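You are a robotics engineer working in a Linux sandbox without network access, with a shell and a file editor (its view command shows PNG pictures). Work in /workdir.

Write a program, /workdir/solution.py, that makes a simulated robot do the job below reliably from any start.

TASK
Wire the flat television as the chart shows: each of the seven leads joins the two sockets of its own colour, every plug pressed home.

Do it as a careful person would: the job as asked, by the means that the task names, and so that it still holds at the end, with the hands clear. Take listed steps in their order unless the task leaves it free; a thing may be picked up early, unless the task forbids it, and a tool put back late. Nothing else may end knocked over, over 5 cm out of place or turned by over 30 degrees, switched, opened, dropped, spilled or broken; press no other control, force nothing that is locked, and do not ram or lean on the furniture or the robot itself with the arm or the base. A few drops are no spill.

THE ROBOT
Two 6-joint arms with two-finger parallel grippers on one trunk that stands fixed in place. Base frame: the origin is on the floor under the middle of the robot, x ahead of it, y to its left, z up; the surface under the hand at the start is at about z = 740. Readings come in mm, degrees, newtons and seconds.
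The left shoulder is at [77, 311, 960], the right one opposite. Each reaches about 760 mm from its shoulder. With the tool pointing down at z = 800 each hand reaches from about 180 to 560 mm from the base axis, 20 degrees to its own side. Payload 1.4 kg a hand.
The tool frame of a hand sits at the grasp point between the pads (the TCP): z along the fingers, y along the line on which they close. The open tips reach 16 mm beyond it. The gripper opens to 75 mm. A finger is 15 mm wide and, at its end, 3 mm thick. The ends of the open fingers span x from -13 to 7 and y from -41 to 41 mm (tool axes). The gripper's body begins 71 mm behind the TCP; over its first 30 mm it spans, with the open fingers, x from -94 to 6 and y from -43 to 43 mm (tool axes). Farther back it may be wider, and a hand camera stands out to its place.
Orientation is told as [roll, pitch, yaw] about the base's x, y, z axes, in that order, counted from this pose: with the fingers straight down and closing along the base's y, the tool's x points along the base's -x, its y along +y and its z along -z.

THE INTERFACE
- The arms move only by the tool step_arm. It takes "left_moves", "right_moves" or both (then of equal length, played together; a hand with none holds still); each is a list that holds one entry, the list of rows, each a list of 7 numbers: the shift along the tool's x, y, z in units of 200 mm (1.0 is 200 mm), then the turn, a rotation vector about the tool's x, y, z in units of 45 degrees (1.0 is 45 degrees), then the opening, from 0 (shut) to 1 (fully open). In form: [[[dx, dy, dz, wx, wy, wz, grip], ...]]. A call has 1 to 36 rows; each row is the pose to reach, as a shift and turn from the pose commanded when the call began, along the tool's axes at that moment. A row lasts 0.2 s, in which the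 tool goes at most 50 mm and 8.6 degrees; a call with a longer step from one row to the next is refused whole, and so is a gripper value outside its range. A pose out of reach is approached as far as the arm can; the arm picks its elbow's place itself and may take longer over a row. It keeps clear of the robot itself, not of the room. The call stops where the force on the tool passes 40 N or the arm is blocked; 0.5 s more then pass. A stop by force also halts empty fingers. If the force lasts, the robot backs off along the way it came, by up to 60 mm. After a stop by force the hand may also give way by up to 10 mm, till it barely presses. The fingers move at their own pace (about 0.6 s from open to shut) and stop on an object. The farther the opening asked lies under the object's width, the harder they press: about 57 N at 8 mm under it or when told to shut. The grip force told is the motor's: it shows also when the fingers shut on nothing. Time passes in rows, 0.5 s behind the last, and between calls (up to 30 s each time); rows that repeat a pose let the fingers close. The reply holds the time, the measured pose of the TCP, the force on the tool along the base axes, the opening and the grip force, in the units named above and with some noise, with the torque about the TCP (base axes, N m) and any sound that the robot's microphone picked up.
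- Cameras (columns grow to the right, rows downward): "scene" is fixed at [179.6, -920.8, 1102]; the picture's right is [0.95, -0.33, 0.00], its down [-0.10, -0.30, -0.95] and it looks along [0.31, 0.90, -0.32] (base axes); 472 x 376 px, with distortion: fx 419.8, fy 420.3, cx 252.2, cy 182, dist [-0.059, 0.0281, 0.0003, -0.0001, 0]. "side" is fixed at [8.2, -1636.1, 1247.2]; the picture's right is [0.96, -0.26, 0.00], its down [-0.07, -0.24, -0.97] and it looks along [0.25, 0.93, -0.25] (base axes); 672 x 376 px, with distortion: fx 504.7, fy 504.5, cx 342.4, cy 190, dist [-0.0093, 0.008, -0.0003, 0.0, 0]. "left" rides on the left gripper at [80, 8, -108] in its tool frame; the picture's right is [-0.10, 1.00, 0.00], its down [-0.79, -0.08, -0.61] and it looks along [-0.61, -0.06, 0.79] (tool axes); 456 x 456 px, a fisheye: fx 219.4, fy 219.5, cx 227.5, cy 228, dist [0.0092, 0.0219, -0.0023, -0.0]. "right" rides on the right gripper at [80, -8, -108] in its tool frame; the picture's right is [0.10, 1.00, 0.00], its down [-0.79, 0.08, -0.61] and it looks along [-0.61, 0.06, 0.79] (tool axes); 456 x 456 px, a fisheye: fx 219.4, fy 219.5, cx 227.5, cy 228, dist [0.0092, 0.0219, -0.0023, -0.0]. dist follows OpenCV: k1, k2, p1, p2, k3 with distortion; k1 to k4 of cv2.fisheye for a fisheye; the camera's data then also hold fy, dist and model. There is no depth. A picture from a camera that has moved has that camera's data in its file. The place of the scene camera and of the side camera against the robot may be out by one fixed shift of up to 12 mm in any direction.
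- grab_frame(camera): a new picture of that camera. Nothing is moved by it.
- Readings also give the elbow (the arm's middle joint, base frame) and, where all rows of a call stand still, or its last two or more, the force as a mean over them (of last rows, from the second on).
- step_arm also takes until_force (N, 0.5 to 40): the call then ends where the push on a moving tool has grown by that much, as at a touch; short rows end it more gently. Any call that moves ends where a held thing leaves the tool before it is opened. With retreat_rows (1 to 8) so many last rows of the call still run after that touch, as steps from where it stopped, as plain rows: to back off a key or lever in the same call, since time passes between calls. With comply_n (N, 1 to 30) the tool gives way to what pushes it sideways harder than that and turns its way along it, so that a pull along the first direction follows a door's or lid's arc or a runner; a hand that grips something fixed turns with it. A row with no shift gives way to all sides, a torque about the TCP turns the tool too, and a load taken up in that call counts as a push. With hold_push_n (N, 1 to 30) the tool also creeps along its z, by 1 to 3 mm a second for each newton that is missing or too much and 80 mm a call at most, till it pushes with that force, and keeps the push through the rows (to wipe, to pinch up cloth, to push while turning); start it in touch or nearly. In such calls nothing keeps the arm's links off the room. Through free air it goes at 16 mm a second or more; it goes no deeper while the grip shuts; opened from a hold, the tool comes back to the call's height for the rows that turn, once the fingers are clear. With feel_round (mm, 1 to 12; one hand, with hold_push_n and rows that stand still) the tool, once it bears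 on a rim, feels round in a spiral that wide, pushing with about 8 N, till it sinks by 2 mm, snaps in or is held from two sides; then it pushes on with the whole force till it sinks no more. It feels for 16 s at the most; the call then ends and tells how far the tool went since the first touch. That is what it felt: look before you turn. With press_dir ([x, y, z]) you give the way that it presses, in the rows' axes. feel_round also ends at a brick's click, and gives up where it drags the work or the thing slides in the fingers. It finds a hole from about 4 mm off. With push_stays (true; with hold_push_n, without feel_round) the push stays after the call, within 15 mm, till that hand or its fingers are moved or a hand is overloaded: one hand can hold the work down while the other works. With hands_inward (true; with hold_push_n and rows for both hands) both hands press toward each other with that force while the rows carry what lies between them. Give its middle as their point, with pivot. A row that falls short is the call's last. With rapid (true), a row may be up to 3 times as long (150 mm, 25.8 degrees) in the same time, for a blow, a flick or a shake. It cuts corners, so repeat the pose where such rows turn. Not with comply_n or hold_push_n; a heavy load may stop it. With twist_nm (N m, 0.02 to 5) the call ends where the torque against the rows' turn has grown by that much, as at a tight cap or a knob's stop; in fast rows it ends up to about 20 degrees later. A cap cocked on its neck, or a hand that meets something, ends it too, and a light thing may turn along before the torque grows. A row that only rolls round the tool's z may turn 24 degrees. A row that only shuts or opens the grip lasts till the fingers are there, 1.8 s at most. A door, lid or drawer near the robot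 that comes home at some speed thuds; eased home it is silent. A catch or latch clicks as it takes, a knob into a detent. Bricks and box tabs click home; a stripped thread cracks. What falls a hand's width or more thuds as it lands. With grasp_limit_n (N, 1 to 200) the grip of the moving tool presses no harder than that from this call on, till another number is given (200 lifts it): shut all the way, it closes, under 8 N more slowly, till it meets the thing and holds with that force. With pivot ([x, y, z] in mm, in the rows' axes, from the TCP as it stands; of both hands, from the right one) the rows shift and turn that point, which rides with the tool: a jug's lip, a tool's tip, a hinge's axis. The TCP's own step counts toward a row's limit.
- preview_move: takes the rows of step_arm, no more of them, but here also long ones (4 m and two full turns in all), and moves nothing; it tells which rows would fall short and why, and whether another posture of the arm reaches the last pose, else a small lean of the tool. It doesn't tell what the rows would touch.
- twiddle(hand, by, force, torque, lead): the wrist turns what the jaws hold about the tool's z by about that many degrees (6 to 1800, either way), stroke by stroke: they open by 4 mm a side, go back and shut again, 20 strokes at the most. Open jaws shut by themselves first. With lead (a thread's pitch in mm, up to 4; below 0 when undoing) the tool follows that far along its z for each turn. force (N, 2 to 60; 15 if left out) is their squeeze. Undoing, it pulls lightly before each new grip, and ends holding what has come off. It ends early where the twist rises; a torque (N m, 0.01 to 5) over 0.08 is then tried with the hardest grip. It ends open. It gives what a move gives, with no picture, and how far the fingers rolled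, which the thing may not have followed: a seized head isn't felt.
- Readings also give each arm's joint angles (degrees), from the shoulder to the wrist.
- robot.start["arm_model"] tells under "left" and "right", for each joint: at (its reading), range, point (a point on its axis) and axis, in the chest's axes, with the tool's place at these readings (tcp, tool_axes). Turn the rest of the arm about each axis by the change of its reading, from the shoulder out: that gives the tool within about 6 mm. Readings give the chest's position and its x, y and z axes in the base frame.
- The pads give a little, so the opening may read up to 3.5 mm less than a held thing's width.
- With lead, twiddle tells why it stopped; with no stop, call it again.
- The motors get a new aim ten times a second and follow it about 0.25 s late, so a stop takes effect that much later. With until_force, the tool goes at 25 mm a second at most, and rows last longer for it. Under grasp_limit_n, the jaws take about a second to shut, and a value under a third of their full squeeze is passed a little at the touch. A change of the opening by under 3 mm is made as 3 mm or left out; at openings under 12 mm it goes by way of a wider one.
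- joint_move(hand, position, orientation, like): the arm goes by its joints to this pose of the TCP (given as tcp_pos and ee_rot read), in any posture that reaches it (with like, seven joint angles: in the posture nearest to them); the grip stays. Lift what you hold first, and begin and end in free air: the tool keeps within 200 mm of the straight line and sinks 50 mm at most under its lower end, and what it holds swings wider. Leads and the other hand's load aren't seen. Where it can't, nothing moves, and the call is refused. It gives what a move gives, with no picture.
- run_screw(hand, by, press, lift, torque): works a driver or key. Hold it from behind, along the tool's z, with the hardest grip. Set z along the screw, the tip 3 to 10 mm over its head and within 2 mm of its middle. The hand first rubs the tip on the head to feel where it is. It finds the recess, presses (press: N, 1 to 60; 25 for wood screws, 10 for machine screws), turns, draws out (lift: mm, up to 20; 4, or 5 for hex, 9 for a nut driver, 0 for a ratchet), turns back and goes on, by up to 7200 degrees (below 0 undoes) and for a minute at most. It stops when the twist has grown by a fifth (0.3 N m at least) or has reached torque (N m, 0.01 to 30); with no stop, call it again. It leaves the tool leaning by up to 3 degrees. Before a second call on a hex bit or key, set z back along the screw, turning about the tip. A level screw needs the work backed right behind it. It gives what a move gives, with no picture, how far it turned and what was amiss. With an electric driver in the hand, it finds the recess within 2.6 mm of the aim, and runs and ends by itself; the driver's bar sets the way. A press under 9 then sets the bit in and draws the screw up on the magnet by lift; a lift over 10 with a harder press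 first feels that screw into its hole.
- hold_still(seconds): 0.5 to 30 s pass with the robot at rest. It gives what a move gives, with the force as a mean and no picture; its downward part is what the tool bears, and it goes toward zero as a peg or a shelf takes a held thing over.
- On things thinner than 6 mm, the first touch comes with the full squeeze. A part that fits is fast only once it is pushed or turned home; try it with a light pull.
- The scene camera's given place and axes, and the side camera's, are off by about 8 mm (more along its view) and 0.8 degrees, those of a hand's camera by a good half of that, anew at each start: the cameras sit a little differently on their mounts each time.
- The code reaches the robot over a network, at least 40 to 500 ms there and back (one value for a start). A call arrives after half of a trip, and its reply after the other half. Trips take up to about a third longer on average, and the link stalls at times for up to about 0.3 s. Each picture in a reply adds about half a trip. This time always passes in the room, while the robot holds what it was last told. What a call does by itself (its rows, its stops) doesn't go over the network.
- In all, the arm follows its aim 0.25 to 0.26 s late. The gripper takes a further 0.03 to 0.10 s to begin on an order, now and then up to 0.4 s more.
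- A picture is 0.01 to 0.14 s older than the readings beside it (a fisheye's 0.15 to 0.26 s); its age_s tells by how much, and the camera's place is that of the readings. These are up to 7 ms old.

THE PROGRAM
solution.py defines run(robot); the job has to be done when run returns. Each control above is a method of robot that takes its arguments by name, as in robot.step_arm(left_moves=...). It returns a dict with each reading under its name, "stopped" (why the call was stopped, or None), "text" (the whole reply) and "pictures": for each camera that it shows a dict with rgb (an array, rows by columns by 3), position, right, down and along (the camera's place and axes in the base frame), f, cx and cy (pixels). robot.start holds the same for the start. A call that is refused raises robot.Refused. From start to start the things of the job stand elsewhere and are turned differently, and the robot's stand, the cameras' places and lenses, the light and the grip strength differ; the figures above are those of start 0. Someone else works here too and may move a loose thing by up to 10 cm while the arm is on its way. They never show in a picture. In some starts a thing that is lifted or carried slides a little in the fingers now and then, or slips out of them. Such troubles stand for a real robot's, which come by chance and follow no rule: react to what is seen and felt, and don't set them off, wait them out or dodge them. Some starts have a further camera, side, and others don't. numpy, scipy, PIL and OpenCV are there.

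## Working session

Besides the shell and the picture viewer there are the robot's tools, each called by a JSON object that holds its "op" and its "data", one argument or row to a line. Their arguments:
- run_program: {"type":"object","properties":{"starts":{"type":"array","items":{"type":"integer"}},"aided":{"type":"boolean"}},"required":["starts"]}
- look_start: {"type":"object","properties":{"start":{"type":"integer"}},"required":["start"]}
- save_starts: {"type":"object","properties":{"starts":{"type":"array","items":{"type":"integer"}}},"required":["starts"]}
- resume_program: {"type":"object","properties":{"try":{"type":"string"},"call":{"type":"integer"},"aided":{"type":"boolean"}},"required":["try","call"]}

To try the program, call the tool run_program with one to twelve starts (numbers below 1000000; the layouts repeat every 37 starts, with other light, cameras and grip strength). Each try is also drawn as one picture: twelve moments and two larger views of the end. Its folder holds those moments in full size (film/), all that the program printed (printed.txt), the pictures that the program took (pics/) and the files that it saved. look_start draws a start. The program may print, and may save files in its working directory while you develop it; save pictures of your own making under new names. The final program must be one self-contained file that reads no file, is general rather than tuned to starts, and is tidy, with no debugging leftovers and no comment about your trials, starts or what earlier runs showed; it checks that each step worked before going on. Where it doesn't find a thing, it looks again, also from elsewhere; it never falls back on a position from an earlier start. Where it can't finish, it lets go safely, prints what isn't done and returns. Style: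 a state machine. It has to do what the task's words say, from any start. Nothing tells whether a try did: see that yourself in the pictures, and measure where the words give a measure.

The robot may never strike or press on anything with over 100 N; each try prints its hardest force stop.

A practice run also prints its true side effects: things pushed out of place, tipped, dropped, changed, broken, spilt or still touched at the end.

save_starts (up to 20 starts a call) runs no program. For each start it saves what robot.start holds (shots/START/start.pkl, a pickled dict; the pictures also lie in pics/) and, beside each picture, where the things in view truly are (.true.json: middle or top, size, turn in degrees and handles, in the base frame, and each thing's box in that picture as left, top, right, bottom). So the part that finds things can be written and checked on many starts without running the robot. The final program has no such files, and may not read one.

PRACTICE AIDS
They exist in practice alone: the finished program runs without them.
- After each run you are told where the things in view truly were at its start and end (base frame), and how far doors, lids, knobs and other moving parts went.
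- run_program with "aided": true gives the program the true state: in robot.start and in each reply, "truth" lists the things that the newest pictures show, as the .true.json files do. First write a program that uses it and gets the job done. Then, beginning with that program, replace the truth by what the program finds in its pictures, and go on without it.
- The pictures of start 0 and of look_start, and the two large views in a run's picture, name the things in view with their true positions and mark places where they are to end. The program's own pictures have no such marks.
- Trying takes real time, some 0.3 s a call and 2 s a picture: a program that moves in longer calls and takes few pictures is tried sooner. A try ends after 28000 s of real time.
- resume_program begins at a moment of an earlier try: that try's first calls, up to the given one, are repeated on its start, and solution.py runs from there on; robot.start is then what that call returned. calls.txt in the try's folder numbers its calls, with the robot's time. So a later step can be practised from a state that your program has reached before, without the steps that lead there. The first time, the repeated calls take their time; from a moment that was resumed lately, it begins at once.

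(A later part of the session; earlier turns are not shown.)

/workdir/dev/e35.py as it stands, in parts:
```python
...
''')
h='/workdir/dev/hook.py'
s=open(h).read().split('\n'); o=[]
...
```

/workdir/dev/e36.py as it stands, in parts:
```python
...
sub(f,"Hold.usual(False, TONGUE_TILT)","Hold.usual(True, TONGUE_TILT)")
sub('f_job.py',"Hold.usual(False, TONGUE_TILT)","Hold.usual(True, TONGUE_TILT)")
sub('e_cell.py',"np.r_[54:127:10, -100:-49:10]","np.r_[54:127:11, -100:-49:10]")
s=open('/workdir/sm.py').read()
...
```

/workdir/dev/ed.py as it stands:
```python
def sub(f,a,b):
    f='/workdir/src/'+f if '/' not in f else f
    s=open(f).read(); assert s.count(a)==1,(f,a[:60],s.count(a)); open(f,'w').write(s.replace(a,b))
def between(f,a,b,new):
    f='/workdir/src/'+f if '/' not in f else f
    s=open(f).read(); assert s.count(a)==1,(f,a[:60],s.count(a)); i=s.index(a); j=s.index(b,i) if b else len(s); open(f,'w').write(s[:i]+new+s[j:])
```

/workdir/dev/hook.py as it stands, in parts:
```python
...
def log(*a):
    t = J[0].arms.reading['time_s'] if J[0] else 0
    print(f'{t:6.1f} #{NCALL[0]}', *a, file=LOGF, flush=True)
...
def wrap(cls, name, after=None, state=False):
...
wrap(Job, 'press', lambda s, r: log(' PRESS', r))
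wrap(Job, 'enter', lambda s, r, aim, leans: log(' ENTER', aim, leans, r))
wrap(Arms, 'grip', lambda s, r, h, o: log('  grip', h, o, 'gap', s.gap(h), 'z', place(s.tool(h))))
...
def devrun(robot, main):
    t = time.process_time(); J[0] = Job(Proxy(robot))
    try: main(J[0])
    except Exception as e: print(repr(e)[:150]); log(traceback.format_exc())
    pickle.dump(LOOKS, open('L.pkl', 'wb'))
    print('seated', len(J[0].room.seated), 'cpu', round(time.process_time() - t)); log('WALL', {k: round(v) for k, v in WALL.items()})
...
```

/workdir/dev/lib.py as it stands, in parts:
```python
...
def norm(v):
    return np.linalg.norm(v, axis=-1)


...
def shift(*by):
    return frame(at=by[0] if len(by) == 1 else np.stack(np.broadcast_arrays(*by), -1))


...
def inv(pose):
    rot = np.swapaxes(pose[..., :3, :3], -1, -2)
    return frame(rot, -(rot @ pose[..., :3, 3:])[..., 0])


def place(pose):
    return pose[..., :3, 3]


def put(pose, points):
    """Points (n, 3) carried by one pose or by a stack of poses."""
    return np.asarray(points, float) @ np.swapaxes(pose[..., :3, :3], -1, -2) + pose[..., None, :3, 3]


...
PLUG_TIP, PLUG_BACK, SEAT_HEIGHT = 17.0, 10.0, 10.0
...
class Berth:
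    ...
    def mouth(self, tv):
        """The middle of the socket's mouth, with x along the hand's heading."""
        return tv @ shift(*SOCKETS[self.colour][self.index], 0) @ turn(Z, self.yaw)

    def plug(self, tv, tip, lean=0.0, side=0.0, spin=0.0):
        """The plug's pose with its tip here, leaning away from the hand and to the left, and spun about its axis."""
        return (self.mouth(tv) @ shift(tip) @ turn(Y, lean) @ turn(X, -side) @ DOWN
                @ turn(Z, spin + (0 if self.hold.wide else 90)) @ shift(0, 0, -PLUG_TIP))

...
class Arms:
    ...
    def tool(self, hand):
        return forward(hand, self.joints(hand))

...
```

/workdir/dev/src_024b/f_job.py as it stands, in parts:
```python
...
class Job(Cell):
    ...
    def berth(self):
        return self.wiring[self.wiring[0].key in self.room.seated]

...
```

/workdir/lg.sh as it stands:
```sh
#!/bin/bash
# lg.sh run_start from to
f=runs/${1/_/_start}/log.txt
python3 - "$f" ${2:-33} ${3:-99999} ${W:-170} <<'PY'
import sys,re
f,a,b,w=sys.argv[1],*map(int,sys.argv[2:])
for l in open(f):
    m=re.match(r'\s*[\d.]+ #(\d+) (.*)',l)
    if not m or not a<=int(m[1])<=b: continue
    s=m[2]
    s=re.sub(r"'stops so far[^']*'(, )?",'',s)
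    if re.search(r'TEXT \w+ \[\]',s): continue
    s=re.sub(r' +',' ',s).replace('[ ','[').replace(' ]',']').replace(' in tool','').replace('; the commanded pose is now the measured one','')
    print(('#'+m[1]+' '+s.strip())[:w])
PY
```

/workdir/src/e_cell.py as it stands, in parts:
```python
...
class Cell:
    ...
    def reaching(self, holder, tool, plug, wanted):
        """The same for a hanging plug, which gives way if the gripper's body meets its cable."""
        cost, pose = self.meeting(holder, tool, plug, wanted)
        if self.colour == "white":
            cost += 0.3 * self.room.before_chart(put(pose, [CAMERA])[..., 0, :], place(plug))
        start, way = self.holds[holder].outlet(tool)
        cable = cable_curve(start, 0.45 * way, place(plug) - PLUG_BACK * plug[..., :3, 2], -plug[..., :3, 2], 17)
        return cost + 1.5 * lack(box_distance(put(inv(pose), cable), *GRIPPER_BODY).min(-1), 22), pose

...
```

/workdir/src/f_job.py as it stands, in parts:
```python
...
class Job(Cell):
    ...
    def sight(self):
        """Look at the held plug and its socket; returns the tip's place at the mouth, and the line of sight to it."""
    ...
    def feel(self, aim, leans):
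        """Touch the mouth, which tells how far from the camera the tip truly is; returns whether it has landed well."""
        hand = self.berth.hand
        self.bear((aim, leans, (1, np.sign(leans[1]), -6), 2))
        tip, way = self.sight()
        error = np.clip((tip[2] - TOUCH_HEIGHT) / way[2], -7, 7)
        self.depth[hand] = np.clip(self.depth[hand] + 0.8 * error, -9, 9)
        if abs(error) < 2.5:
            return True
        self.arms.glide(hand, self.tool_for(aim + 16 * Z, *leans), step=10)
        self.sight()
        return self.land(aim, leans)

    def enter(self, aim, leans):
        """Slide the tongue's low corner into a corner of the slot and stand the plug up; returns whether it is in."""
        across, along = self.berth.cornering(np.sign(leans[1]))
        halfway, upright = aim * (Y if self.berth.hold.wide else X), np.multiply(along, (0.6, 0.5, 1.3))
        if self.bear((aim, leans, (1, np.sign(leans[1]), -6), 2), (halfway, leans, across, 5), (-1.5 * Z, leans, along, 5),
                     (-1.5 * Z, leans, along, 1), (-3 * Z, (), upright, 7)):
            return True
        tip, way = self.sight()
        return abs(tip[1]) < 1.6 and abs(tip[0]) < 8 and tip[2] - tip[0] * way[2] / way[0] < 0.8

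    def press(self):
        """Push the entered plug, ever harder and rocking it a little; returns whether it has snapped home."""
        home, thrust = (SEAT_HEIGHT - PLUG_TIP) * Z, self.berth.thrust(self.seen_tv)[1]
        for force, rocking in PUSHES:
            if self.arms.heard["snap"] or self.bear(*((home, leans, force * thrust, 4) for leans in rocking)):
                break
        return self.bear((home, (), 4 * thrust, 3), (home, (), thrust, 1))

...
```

```bash
cd /workdir/dev && cat > e1.py <<'EOF'
from ed import *
f='f_job.py'
between(f,'''        tip, way = self.sight()
        return abs(tip[1]) < 1.6''','''    def press(self''','''        hand, mouth = self.berth.hand, self.berth.mouth(self.seen_tv)
        tip = put(inv(mouth) @ self.arms.tool(hand) @ self.holds[hand].plug, [PLUG_TIP * Z])[0]
        caught = norm(tip[:2] / [10, 7]) < 1 and tip[2] < 0
        self.seen_tv = shift(mouth[:3, :2] @ tip[:2] * 0.7 * caught) @ self.seen_tv
        return caught

''')
sub(f,'''        """Slide the tongue's low corner into a corner of the slot and stand the plug up; returns whether it is in."""
''','''        """Slide the tongue's low corner into a corner of the slot and stand the plug up; returns whether it is in.

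        A tongue that the slot has not caught slides on, so that the hand ends far aside, or stays up on the rim.
        """
''')
EOF
python e1.py; cd ..; cat > dev/x5.py <<'EOF'
_po = plan_order
def plan_order(room):
    p = _po(room); log(p, J[0].arms.offset); return p
def run(robot):
    CAP[0] = 1600
    devrun(robot, lambda j: j.run())
EOF
python - <<'EOF'
s=open('/workdir/dev/hook.py').read()
s=s.replace("wrap(Job, 'enter', lambda s, r, aim, leans: log(' ENTER', aim, leans, r))","wrap(Job, 'enter', lambda s, r, aim, leans: log(' ENTER', aim, leans, put(inv(s.berth.mouth(s.seen_tv)) @ s.arms.tool(s.berth.hand) @ s.holds[s.berth.hand].plug, [PLUG_TIP * Z])[0], bool(r)))")
open('/workdir/dev/hook.py','w').write(s)
EOF
./build.sh dev/x5.py; f(){ W=110 ./lg.sh $@ | grep -v "opt \|gripcost\|push \|rise" | sed 's/ err.*$//; s/plug //'; }; f 032_0 49 107; echo; f 032_18 985 1033; echo; f 032_7 166 184
```

```text
#49 l 0.89 [1.1 0.1 17.2] -59 -89 d [0.1 -2. 4.5 0.2 1. 0.8]
#49 l 0.85 [1.3 0.1 17.] -57 -89 d [0.1 -1.9 4.2 1.6 0.9 0.7]
#49 TAKE_HANGING green right 52 ('right', ('green', 1), 90, False) {'left': (-57, -5, 'n')}
#49 offer 0.60 [342. 50. 1115.] [-24. 36. -89.]
#52 r 0.81 [12.2 -15.9 84.1] 45 -88 d [-15.4 4. 8.1 -5.5 3.3 -28.6]
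#54 r 0.78 [6.9 -34.3 75.2] 51 40 d [1.1 -0.3 0.9 2.5 -1.3 -0.1]
#56 r 0.82 [6.6 -2.7 53.7] 58 90 d [-3.8 -3.3 -0.2 2.9 -1.1 1.]
#58 r 0.78 [0.7 1.4 40.] 53 -89 d [0.7 0.8 -0.1 2. -0.9 0.6]
#60 r 0.75 [4.5 0. 25.4] 54 88 d [0.5 0.2 0.7 1.9 0.9 -2.1]
#62 r 0.75 [4.3 -0.7 12.] 56 -89 d [-0. 0.6 -0.1 3.1 -1.1 3.]
#63 grip right 0 gap 12.2 z [313.3 -12. 905.5]
#64 r 0.75 [3.6 -0. 13.3] 52 -89 d [-0. 1.4 0.3 -0.1 -0.3 1.]
#64 TAKE_HANGING green left 52 ('right', ('green', 1), 90, False) {'left': (-57, -5, 'n'), 'right': (52, 2, 'n
#64 offer 0.62 [334. -16. 1080.] [55. 27. -60.]
#64 lower left [350. 45. 907.] [-110. 42. -179.]
#66 grip left 44.0 gap 43.9 z [352.5 46. 910.]
#70 l 0.79 [-37.3 14.8 67.4] 49 -66 d [-6.1 -19. -37.9 -0.1 22.2 51.4]
#72 l 0.73 [2.6 -33.8 68.8] 52 39 d [-1.6 5.6 1.7 -2.2 -0. -0.6]
#74 l 0.82 [6. -3. 57.7] 52 89 d [2.5 -4.5 2.2 0.9 -1.1 0.2]
#76 l 0.83 [-4.9 -3.5 41.] 56 -86 d [0.9 -3.4 2. -5. -0.3 2.9]
#78 l 0.78 [-5.3 -1.8 42.7] 48 84 d [0.7 -18.2 7.1 3.7 -0.2 -6.]
#80 l 0.76 [-1.2 0.9 36.6] 52 82 d [-2.2 -5. 3.3 3.6 0.2 -2.3]
#82 l 0.79 [5.2 1.2 32.4] 54 78 d [-1.3 8. 2.6 4.5 0.6 -3.8]
#84 l 0.87 [2. 1. 28.2] 62 -87 d [2. 0.9 -5.5 -0.3 1.1 15.1]
#86 l 0.87 [8.5 1. 21.8] 64 -90 d [-0.8 7.9 0.3 -0. 0.4 -2.6]
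#86 SETBACK the fingers do not get round the plug
#86 RECOVER green left {'right': (52, 2, 'n')}
#87 TAKE_HANGING green left 52 ('right', ('green', 1), 90, False) {'right': (52, 2, 'n')}
#87 offer 0.65 [365. -47. 1082.] [47. 27. -66.]
#90 l 0.75 [-6.9 7.7 70.1] 39 75 d [-4.8 -5.8 -23.5 1.6 24.1 47.5]
#92 l 0.71 [8.1 -37.5 70.8] 56 36 d [-1.3 4.8 3. -5.1 -2.9 -3.7]
#94 l 0.87 [7.1 0.2 59.8] 54 88 d [1.1 -5.1 -1.4 2.2 -0. 2.9]
#96 l 0.71 [3.1 1.6 43.8] 54 89 d [-1.7 -3.6 2.2 -1.9 -1.9 -0.9]
#98 l 0.82 [-4. 0.7 48.2] 45 80 d [-0.6 -24.3 8.2 6.6 -0.2 -10.1]
#100 l 0.80 [-5. -1.5 39.5] 49 78 d [1.7 -2.7 1. 6.4 1.4 -1.4]
#102 l 0.85 [-2.4 -1. 36.1] 53 82 d [-0.2 4.2 -1.8 5. 1.5 3.]
#104 l 0.87 [-0.7 2.3 33.2] 62 -88 d [-5.2 2.6 -0.2 -0.3 1.6 10.3]
#106 l 0.86 [2.6 0.7 25.5] 62 -87 d [2.9 7.3 -2.8 1.2 -0.4 1.2]
#106 SETBACK the fingers do not get round the plug
#106 RECOVER green left {'right': (52, 2, 'n')}
#107 TAKE_HANGING green left 52 ('left', ('green', 1), -90, False) {'right': (52, 2, 'n')}
#107 offer 0.69 [324. -21. 1099.] [44. 30. -63.]

#985 r 1.00 [17.3 -0.3 7.6] -90 1 d [-0.1 -0.3 -0.5 -1.6 -0.6 1.3]
#985 TAKE_HANGING brown left 52 ('left', ('brown', 0), -90, False) {'right': (-90, 11, 'w')}
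#985 offer 0.56 [386. -11. 1108.] [67. 59. 129.]
#988 l 0.86 [-32.4 -22.1 47.8] 29 -76 d [-25.7 2.8 -42.5 -14.4 20.8 -17.9]
#990 l 0.68 [-0.6 -33.3 67.5] 55 43 d [2.2 -1.6 -2.2 0.9 5.3 2.8]
#992 l 0.88 [-0.7 1.6 59.9] 51 88 d [-0.3 5.8 1.4 1.1 -0.1 -3.6]
#994 l 0.87 [-4.7 1.8 37.6] 53 -89 d [-1.1 -1.1 1.4 2.3 0.6 0.7]
#996 l 0.82 [-3.4 1.9 32.8] 51 -87 d [1.5 8.5 2.9 -1. -0.4 3.2]
#998 l 0.84 [-3.8 0.4 32.9] 49 -82 d [-1.5 11.3 4.4 -5.5 -0.6 4.6]
#1000 l 0.82 [-0.5 -1.1 28.8] 52 -78 d [-0.9 -3.7 -1.5 -5.6 -0.8 5.]
#1002 l 0.80 [4. 0.8 22.6] 56 -81 d [0.3 -6.9 -1.1 -3.3 2.2 -4.]
#1004 l 0.86 [5.5 0.6 18.1] 61 -86 d [-0.1 -5.3 -1. -2. 0.4 -5.2]
#1005 grip left 0 gap 11.7 z [312. 41.7 988.6]
#1006 l 0.90 [5.5 -0.1 20.7] 63 -88 d [-0.1 2.3 1.1 -0.3 -0.4 1.9]
#1007 grip left 44.0 gap 43.7 z [312.2 41.4 989.]
#1008 SETBACK the sits badly in the fingers
#1008 RECOVER brown left {'right': (-90, 11, 'w')}
#1009 TAKE_HANGING brown left 52 ('left', ('brown', 0), -90, False) {'right': (-90, 11, 'w')}
#1009 offer 0.54 [353. -74. 1123.] [67. 63. 140.]
#1012 l 0.88 [-14.6 -10. 60.6] 31 -72 d [-11.4 1.1 -35.3 -15.8 22.4 -14.5]
#1014 l 0.82 [6.6 -39.6 73.2] 51 42 d [1.2 -1.8 -1.3 0. -0.2 1.3]
#1016 l 0.87 [5. 1.3 60.9] 51 87 d [0.9 6.2 -0.6 -1.1 -1.5 -2.6]
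#1018 l 0.84 [8.2 -2.8 37.9] 54 -88 d [-3.6 -2.8 2.5 2.3 0.7 2.3]
#1020 l 0.88 [0.1 0.9 34.9] 51 -89 d [0.6 8.8 4. -0.8 -0.2 0.8]
#1022 l 0.78 [-0.1 0.4 34.2] 48 -88 d [-0.3 10.9 6.1 -6.5 -1.1 1.9]
#1024 l 0.83 [3.3 0.4 29.5] 54 -88 d [0.5 -5.7 -1.6 -3.6 0. -0.2]
#1026 l 0.91 [3.5 1.1 22.6] 58 -90 d [-0.5 -5. -3.8 -2.7 0.9 -2.]
#1028 l 0.87 [6. -0.7 19.7] 66 -90 d [-1.3 -2.6 -0.8 1.3 0.4 -0.1]
#1029 grip left 0 gap 11.7 z [296.7 -10.7 1004.9]
#1030 l 0.95 [6.2 0.2 21.7] 64 -90 d [0.2 1.8 1. -0.7 -0.2 0.4]
#1031 grip left 44.0 gap 43.7 z [296.8 -10.9 1005.3]
#1032 SETBACK the sits badly in the fingers
#1032 RECOVER brown left {'right': (-90, 11, 'w')}
#1033 TAKE_HANGING brown left 52 ('left', ('brown', 0), -90, False) {'right': (-90, 11, 'w')}
#1033 offer 0.46 [382. 63. 1073.] [102. 49. 158.]

#166 r 0.49 [18. -0.2 6.] -97 89 d [-0.2 0.3 -1.1 0. 0.9 -1.2]
#166 TAKE_HANGING white left 52 ('left', ('white', 1), -90, False) {'right': (-97, 11, 'n')}
#166 offer 0.80 [331. 53. 1107.] [76. 59. 127.]
#169 l 0.66 [9.9 -1.9 63.3] 53 30 d [14. -8.5 -11.5 -1.9 2.3 0.6]
#171 l 0.60 [-7.2 -1.9 59.1] 48 80 d [-4.3 5.9 -0.9 -2.7 -0.1 -4.]
#171 l 0.60 [-7.3 -2. 59.2] 48 80 d [-4.4 6.1 -0.9 -2.8 -0.2 -3.9]
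#173 l 0.34 [12.4 4.6 23.9] 62 77 d [1. -16.3 -0.1 9. 5.4 -12.3]
#173 l 0.38 [5.1 3.8 37.3] 50 -11 d [0.2 -1.2 2.3 1. 5. 79.]
#175 l 0.28 [8.8 -0.6 18.1] 47 -67 d [-0.6 -8.2 1.1 -5.6 -0.6 23.3]
#175 l 0.32 [9.5 0.8 18.9] 54 86 d [0.8 -8.1 2.1 1.6 2.8 -4.1]
#177 l 0.55 [11.9 0.9 6.7] 57 83 d [0.2 -9.4 1.8 5.1 2.7 -6.3]
#177 l 0.49 [12.1 0.9 6.2] 56 86 d [0.1 -10. 1.7 4.1 2.3 -3.9]
#179 l 0.36 [12.5 -0.5 11.3] 64 -65 d [-1.7 3. 1.5 8. -0.7 31.7]
#179 l 0.45 [9.7 -2.1 15.4] 57 85 d [-3.8 7.8 1.3 1.2 -3.4 1.2]
#181 l 0.52 [8.9 0.5 8.2] 56 -79 d [1.1 -6.3 0.5 1. -0.7 16.1]
#181 l 0.29 [10.3 2.1 6.3] 58 -13 d [3. -8.6 0.5 6.1 1.2 82.3]
#183 l 0.36 [2.3 -0.3 14.2] 57 -73 d [0.9 2. 0.7 3.2 1.3 5.8]
#183 l 0.39 [2.2 -0.4 14.7] 54 -74 d [0.9 2.5 0.9 0.4 1.6 4.7]
#183 SETBACK the fingers do not get round the plug
#183 RECOVER white left {'right': (-97, 11, 'n')}
#184 TAKE_HANGING white left 52 ('left', ('white', 1), -90, False) {'right': (-97, 11, 'n')}
#184 offer 0.71 [332. -11. 1156.] [91. 63. 157.]
```

```bash
cd /workdir/dev && cat > e1.py <<'EOF'
from ed import *
sub('e_cell.py','''place(plug) - PLUG_BACK * plug[..., :3, 2], -plug[..., :3, 2], 17)''','''place(plug) - PLUG_BACK * plug[..., :3, 2], -0.3 * plug[..., :3, 2], 17)''')
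EOF
python e1.py; cd ..; f(){ W=110 ./lg.sh $@ | grep -v "opt \|gripcost\|push \|rise" | sed 's/ err.*$//; s/plug //'; }; f 032_0 260 302 | grep -v "^#[0-9]* [lr] 0.*d \[" ; f 032_0 275 283 | grep "d \["; echo; f 032_5 107 135 | grep -v "^#[0-9]* [lr] 0"; echo; f 032_5 738 770 | grep -v "^#[0-9]* [lr] 0"; echo; f 032_1 183 222
```

```text
#260 PRESS True
#260 RELEASE orange left ('left', ('orange', 1), 0, False) {'right': (-90, 11, 'w'), 'left': (53, 3, 'w')}
#261 grip left 26 gap 26.5 z [531.3 34.2 798.5]
#263 TAKE_OVER orange left 52 ('left', ('orange', 0), -90, False) {'right': (-90, 11, 'w')}
#263 pass 0.11 [475. 48. 888.] [95. 50. 163.] [-9. 73. -43.]
#267 hands 1.64 skew [0. 0. 0.] -> [-1.9 0. -2.2] giver [13.9 -31.1 64.8]
#270 hands 1.70 skew [-1.1 0.5 0.4] -> [0.2 1.6 -0.7] giver [23.6 -16.3 47.3]
#273 hands 1.84 skew [0.1 1.4 -0.6] -> [0.6 1.9 -0.6] giver [22.9 -6.6 34.2]
#276 hands 1.81 skew [0.4 1.8 -0.6] -> [0.2 1.6 -0.7] giver [19.2 -9.9 23.]
#279 hands 1.78 skew [0.1 1.4 -0.6] -> [0.3 2.3 -0.2] giver [18.8 -4. 23.]
#280 grip left 0 gap 12.7 z [459.5 71.5 911.8]
#281 grip right 26.0 gap 26.0 z [476.7 48.5 899.2]
#283 TAKE_OVER orange right -90 ('left', ('orange', 0), -90, False) {'left': (64, 1, 'n')}
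#283 pass 0.01 [526. 1. 957.] [-17. 83. -55.] [82. 37. 165.]
#287 hands 1.75 skew [0. 0. 0.] -> [2. -1.3 2.9] giver [30.8 -11.5 62.]
#290 hands 1.78 skew [1.8 -0.5 2.] -> [-1.2 0.8 0.4] giver [24.4 -15.6 37.8]
#293 hands 1.83 skew [-1.3 1.2 0.1] -> [-0.4 0.8 -1.] giver [26.4 -12.9 20.2]
#296 hands 1.85 skew [-0.7 1. -1.5] -> [-0.7 0.5 -0.5] giver [26.2 -12.9 7.7]
#297 grip right 0 gap 11.7 z [539.4 -18.3 951.7]
#298 grip left 26.0 gap 26.0 z [524.3 5.5 961.]
#300 LAY_DOWN orange right ('left', ('orange', 0), -90, False) {'right': (-94, 4, 'w')}
#301 TEXT step_arm ['heard: thud']
#301 grip right 26 gap 25.5 z [537.9 -16.6 949.5]
#302 UNPLUG orange right ('left', ('orange', 1), 0, False) {}
#283 l 0.77 [3.7 -0. 13.8] 53 -89 d [-0. 2.1 0.8 0.2 0.7 0.6]
#283 l 0.76 [3.7 -0.1 15.6] 64 -89 d [-0.1 3.5 1.9 11.4 0.7 0.9]

#107 SEAT green left ('right', ('green', 1), 90, False) {'right': (57, 2, 'n'), 'left': (52, 4, 'n')}
#110 tip [16. -14.3 63.4] h 69.0 rot [-13.3 10.8 3.5]
#112 tip [24.7 -20.2 40.2] h 47.2 rot [-17.7 7.2 1.8]
#114 tip [20.9 -18. 33.7] h 40.0 rot [-16.4 8.4 2.7]
#116 tip [18.2 -20.5 29.7] h 35.3 rot [-16.7 8.8 0.3]
#118 tip [17.3 -20.6 27.4] h 32.9 rot [-16.7 9. 1.2]
#120 tip [16.7 -20.9 27.2] h 32.4 rot [-16.8 8.7 1.8]
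#123 tip [15.2 -20.7 27.4] h 32.2 rot [-16.9 8.9 1.3]
#125 tip [15.7 -19.9 25.8] h 30.8 rot [-16.2 9.1 2.8]
#127 tip [14.3 -20.3 26.] h 30.6 rot [-16.3 9.4 1.7]
#129 tip [14.5 -20.1 25.1] h 29.6 rot [-16.3 9.2 1.5]
#131 tip [14.2 -19.7 24.8] h 29.3 rot [-16.1 9.3 1.1]
#134 tip [4.8 0.6 9.6] h 11.6 rot [11.6 15.1 -2.3]

#738 SEAT blue left ('right', ('blue', 0), 90, False) {'right': (54, 4, 'n'), 'left': (52, 2, 'n')}
#741 tip [1.7 -10.6 57.6] h 58.4 rot [-13.7 13.1 3.6] true [1.3 -17.4 54.9] 4.0 23
#743 tip [10.2 -11.7 27.7] h 31.7 rot [-14.4 10.7 1.9] true [12.5 -17.8 25.9] 2.0 21
#745 tip [8.9 -10.8 21.2] h 24.7 rot [-14.2 11.1 1.9] true [12.2 -16.5 19.8] 2.0 22
#747 tip [5.7 -9.2 19.4] h 21.8 rot [-15.4 11.6 2.1] true [9.4 -15.5 18.6] 2.0 22
#749 tip [3.6 -9.1 16.9] h 18.4 rot [-13.4 11.6 0.6] true [7.6 -15. 15.9] 2.0 21
#751 tip [2.9 -8.5 15.3] h 16.5 rot [-13.7 12.3 1.5] true [6.8 -14. 14.9] 3.0 22
#754 tip [0.9 -8.5 14.9] h 15.3 rot [-13.2 12.6 1.4] true [5. -14. 14.1] 3.0 22
#756 tip [2. -9.5 12.4] h 13.3 rot [-13.2 12.9 2.7] true [6. -16.1 11.8] 3.0 22
#758 tip [1. -8.9 11.8] h 12.3 rot [-13.7 12.8 0.5] true [4.9 -15.1 11.2] 1.0 22
#760 tip [0.5 -10.3 11.4] h 11.6 rot [-13.8 12.8 1.5] true [4.9 -15.9 11.3] 2.0 22
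#762 tip [-0.9 -9.6 11.9] h 11.5 rot [-13.9 12.6 0.6] true [3. -16. 11.] 2.0 22
#765 tip [-1. 4.8 9.8] h 9.3 rot [12.8 16.3 -1.1] true [3.6 -0.8 8.3] -5.0 26
#767 tip [-0.6 3.6 8.8] h 8.4 rot [12.8 16.7 -1.5] true [3.3 -1.7 7.] -5.0 26
#770 tip [12.3 -22.4 -12.1] h -9.7 rot [-6.3 0.1 -1.6] true [17.7 -30.8 -8.3] -1.0 8
#770 ENTER [-1.5 2.6 0.5] (17.0, -12.0) False

#183 FETCH white left ('right', ('white', 0), 90, False) {}
#195 lead white 0.97 [593.5 379.8 744.] [717.7 582.1 744.]
#195 SETBACK the lead lies out of reach
#195 RECOVER white left {}
#195 FETCH white left ('right', ('white', 0), 90, False) {}
#207 lead white 0.98 [612.8 410.9 744.] [732.6 615.8 744.]
#207 SETBACK the lead lies out of reach
#207 RECOVER white left {}
#207 FETCH white left ('right', ('white', 0), 90, False) {}
#219 lead white 0.98 [628. 438.1 744.] [750.2 641.9 744.]
#219 SETBACK the lead lies out of reach
#219 RECOVER white left {}
#219 FETCH white left ('right', ('white', 0), 90, False) {}
```

```bash
cd /workdir && W=110 ./lg.sh 032_0 298 300 | grep plug | sed 's/ err.*$//'; W=110 ./lg.sh 032_1 219 236 | grep "lead\|pick"; R=228 S=380 N=3 python dev/lv.py 032_1:187,195,231-233 032_5:120,760
```

```text
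#300 plug r 0.41 [13.8 -2.7 12.2] -90 -1 d [5.1 -2.7 2.3 -3.3 0.3 -1.5]
#300 plug r 0.43 [9.3 -1.3 19.] -94 -1 d [11.9 -1.3 6.7 -6.8 -3.7 -1.3]
#219 lead white 0.98 [628. 438.1 744.] [750.2 641.9 744.]
#219 SETBACK the lead lies out of reach
#233 lead white 0.72 [284.8 -173.8 744.] [517.8 -139.9 744.]
#233 pick left 1.30 [268. -175. 759.] -80 False
#233 pick right 0.81 [290. -173. 758.] 76 False
#236 lead white 0.96 [284. -171.4 744.] [373.8 -157.1 744.]
#236 pick right 1.45 [288. -171. 759.] 98 False
```

View /workdir/v/a.png

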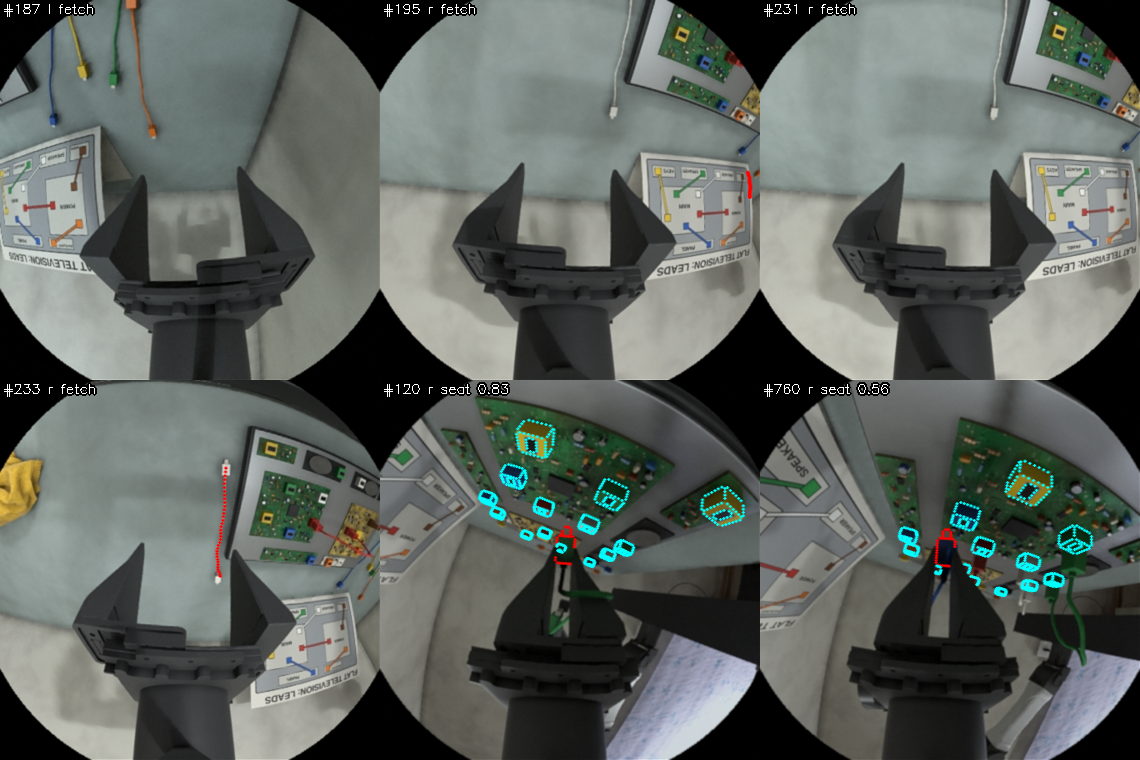

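```bash
cd /workdir && ls && wc -l src/*.py && cat src/a_base.py
```

```text
__pycache__
build.sh
dev
lg.sh
pics
runs
shots
sm.py
solution.py
src
start0
up.py
v
   143 src/a_base.py
   661 src/b_see.py
   353 src/c_plan.py
   154 src/d_move.py
   254 src/e_cell.py
   600 src/f_job.py
     4 src/z_run.py
  2169 total
"""Wire the flat television: seven leads, each between the two sockets of its colour.

One hand (the helper) lifts a lead by its cable.  The other (the inserter) takes the
hanging plug and seats it, then takes the second plug from the helper and seats that.
Lengths are in mm, angles in degrees, forces in N; poses are 4x4 matrices.
"""
from collections import Counter
from contextlib import suppress
from functools import cache, cached_property, partial
from itertools import product

import cv2
import numpy as np
from scipy import ndimage
from scipy.optimize import least_squares
from scipy.spatial.transform import Rotation

HANDS = ("left", "right")
OTHER = {"left": "right", "right": "left"}
SIDE = {"left": 1, "right": -1}
X, Y, Z = np.eye(3)
TABLE_Z = 740.0


# ---------------------------------------------------------------- geometry

def norm(v):
    return np.linalg.norm(v, axis=-1)


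def unit(v):
    return v / np.maximum(norm(v), 1e-9)[..., None]


def frame(rot=np.eye(3), at=(0, 0, 0)):
    rot, at = np.asarray(rot, float), np.asarray(at, float)
    pose = np.zeros(np.broadcast_shapes(rot.shape[:-2], at.shape[:-1]) + (4, 4))
    pose[..., :3, :3], pose[..., :3, 3], pose[..., 3, 3] = rot, at, 1
    return pose


def shift(*by):
    return frame(at=by[0] if len(by) == 1 else np.stack(np.broadcast_arrays(*by), -1))


def turn(axis, angle=1.0):
    """A turn about the axis by angle times the axis's length."""
    vec = np.asarray(axis, float) * np.asarray(angle, float)[..., None]
    rot = Rotation.from_rotvec(vec.reshape(-1, 3), degrees=True).as_matrix()
    return frame(rot.reshape(vec.shape[:-1] + (3, 3)))


def inv(pose):
    rot = np.swapaxes(pose[..., :3, :3], -1, -2)
    return frame(rot, -(rot @ pose[..., :3, 3:])[..., 0])


def place(pose):
    return pose[..., :3, 3]


def put(pose, points):
    """Points (n, 3) carried by one pose or by a stack of poses."""
    return np.asarray(points, float) @ np.swapaxes(pose[..., :3, :3], -1, -2) + pose[..., None, :3, 3]


def twist(x):
    """The pose of a six-vector: a shift, then a rotation vector."""
    x = np.asarray(x, float)
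    return shift(x[..., :3]) @ turn(x[..., 3:])


def untwist(pose):
    return np.r_[place(pose), Rotation.from_matrix(pose[:3, :3]).as_rotvec(degrees=True)]


def heading(vector):
    return np.degrees(np.arctan2(vector[..., 1], vector[..., 0]))


DOWN = turn(Y, 180)


def attitude(yaw, pitch, roll=0.0):
    """The tool turned from fingers-down; a positive pitch lowers its camera."""
    return turn(Z, yaw) @ turn(Y, -np.asarray(pitch)) @ DOWN @ turn(Z, roll)


def attitude_angles(tool):
    yaw, tilt, roll = Rotation.from_matrix(tool[:3, :3]).as_euler("ZYZ", degrees=True)
    return yaw, 180 - tilt, roll


# ---------------------------------------------------------------- the arms

JOINT_LOW = np.array([-148.0, -88, 16, -88, 2, -118])
JOINT_HIGH = np.array([173.0, 118, 175, 88, 178, 118])
UPPER_ARM, FOREARM, ELBOW_OFFSET = 264.0, 252.24, 13.76


def joint_frames(hand, q):
    """Each joint's frame and axis, and the tool's pose, at these joint angles."""
    s = -SIDE[hand]
    q = np.asarray(q, float) - [0, 0, 90, 0, 90, 0]
    links = (((60, -300 * s, 960), s * Z), ((20, 0, 0), Y), ((0, 0, 264), Y),
             ((245, 0, 60), Y), ((74, 0, 0), -s * Z), ((0, 0, 0), s * X))
    pose, joints = np.eye(4), []
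    for i, (offset, axis) in enumerate(links):
        pose = pose @ shift(offset) @ turn(axis, q[..., i])
        joints.append((place(pose), pose[..., :3, :3] @ axis))
    return joints, pose @ shift(166.3, 0, -44) @ turn(Y, 90)


def forward(hand, q):
    return joint_frames(hand, q)[1]


def inverse(hand, pose):
    """Joint angles for tool poses, and their margin to the nearest limit (below 0: out of reach)."""
    s = -SIDE[hand]
    wrist = put(pose, [[-44, 0, -166.3]])[..., 0, :] - [60, -300 * s, 960]
    azimuth = heading(wrist)
    local = turn(Z, -azimuth) @ pose
    swing = np.degrees(np.arcsin(np.clip(local[..., 1, 2], -1, 1)))
    dip = np.arctan2(-local[..., 2, 2], local[..., 0, 2])
    out = norm(wrist[..., :2]) - 20 - 74 * np.cos(dip)
    up = wrist[..., 2] + 74 * np.sin(dip)
    k = (out ** 2 + up ** 2 - UPPER_ARM ** 2 - FOREARM ** 2) / (2 * UPPER_ARM * FOREARM)
    bend = np.arccos(np.clip(k, -1, 1))
    shoulder = np.degrees(np.arctan2(out, up) - np.arctan2(FOREARM * np.sin(bend), UPPER_ARM + FOREARM * np.cos(bend)))
    elbow = np.degrees(bend) + ELBOW_OFFSET
    rest = turn(Z, -swing) @ turn(Y, -np.degrees(dip)) @ local
    roll = np.degrees(np.arctan2(rest[..., 2, 1], rest[..., 1, 1]))
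    q = np.stack([s * azimuth, shoulder, elbow, np.degrees(dip) - shoulder - elbow + 90, 90 - s * swing, s * roll], -1)
    margin = np.minimum(q - JOINT_LOW, JOINT_HIGH - q).min(-1)
    return q, margin - 100 * np.maximum(np.abs(k) - 1, 0)


def jacobian(hand, q, point):
    """Speed of a point on the tool (m) and the tool's turn, for each radian of each joint."""
    return np.array([np.r_[np.cross(axis, point - at) / 1000, axis] for at, axis in joint_frames(hand, q)[0]]).T
```

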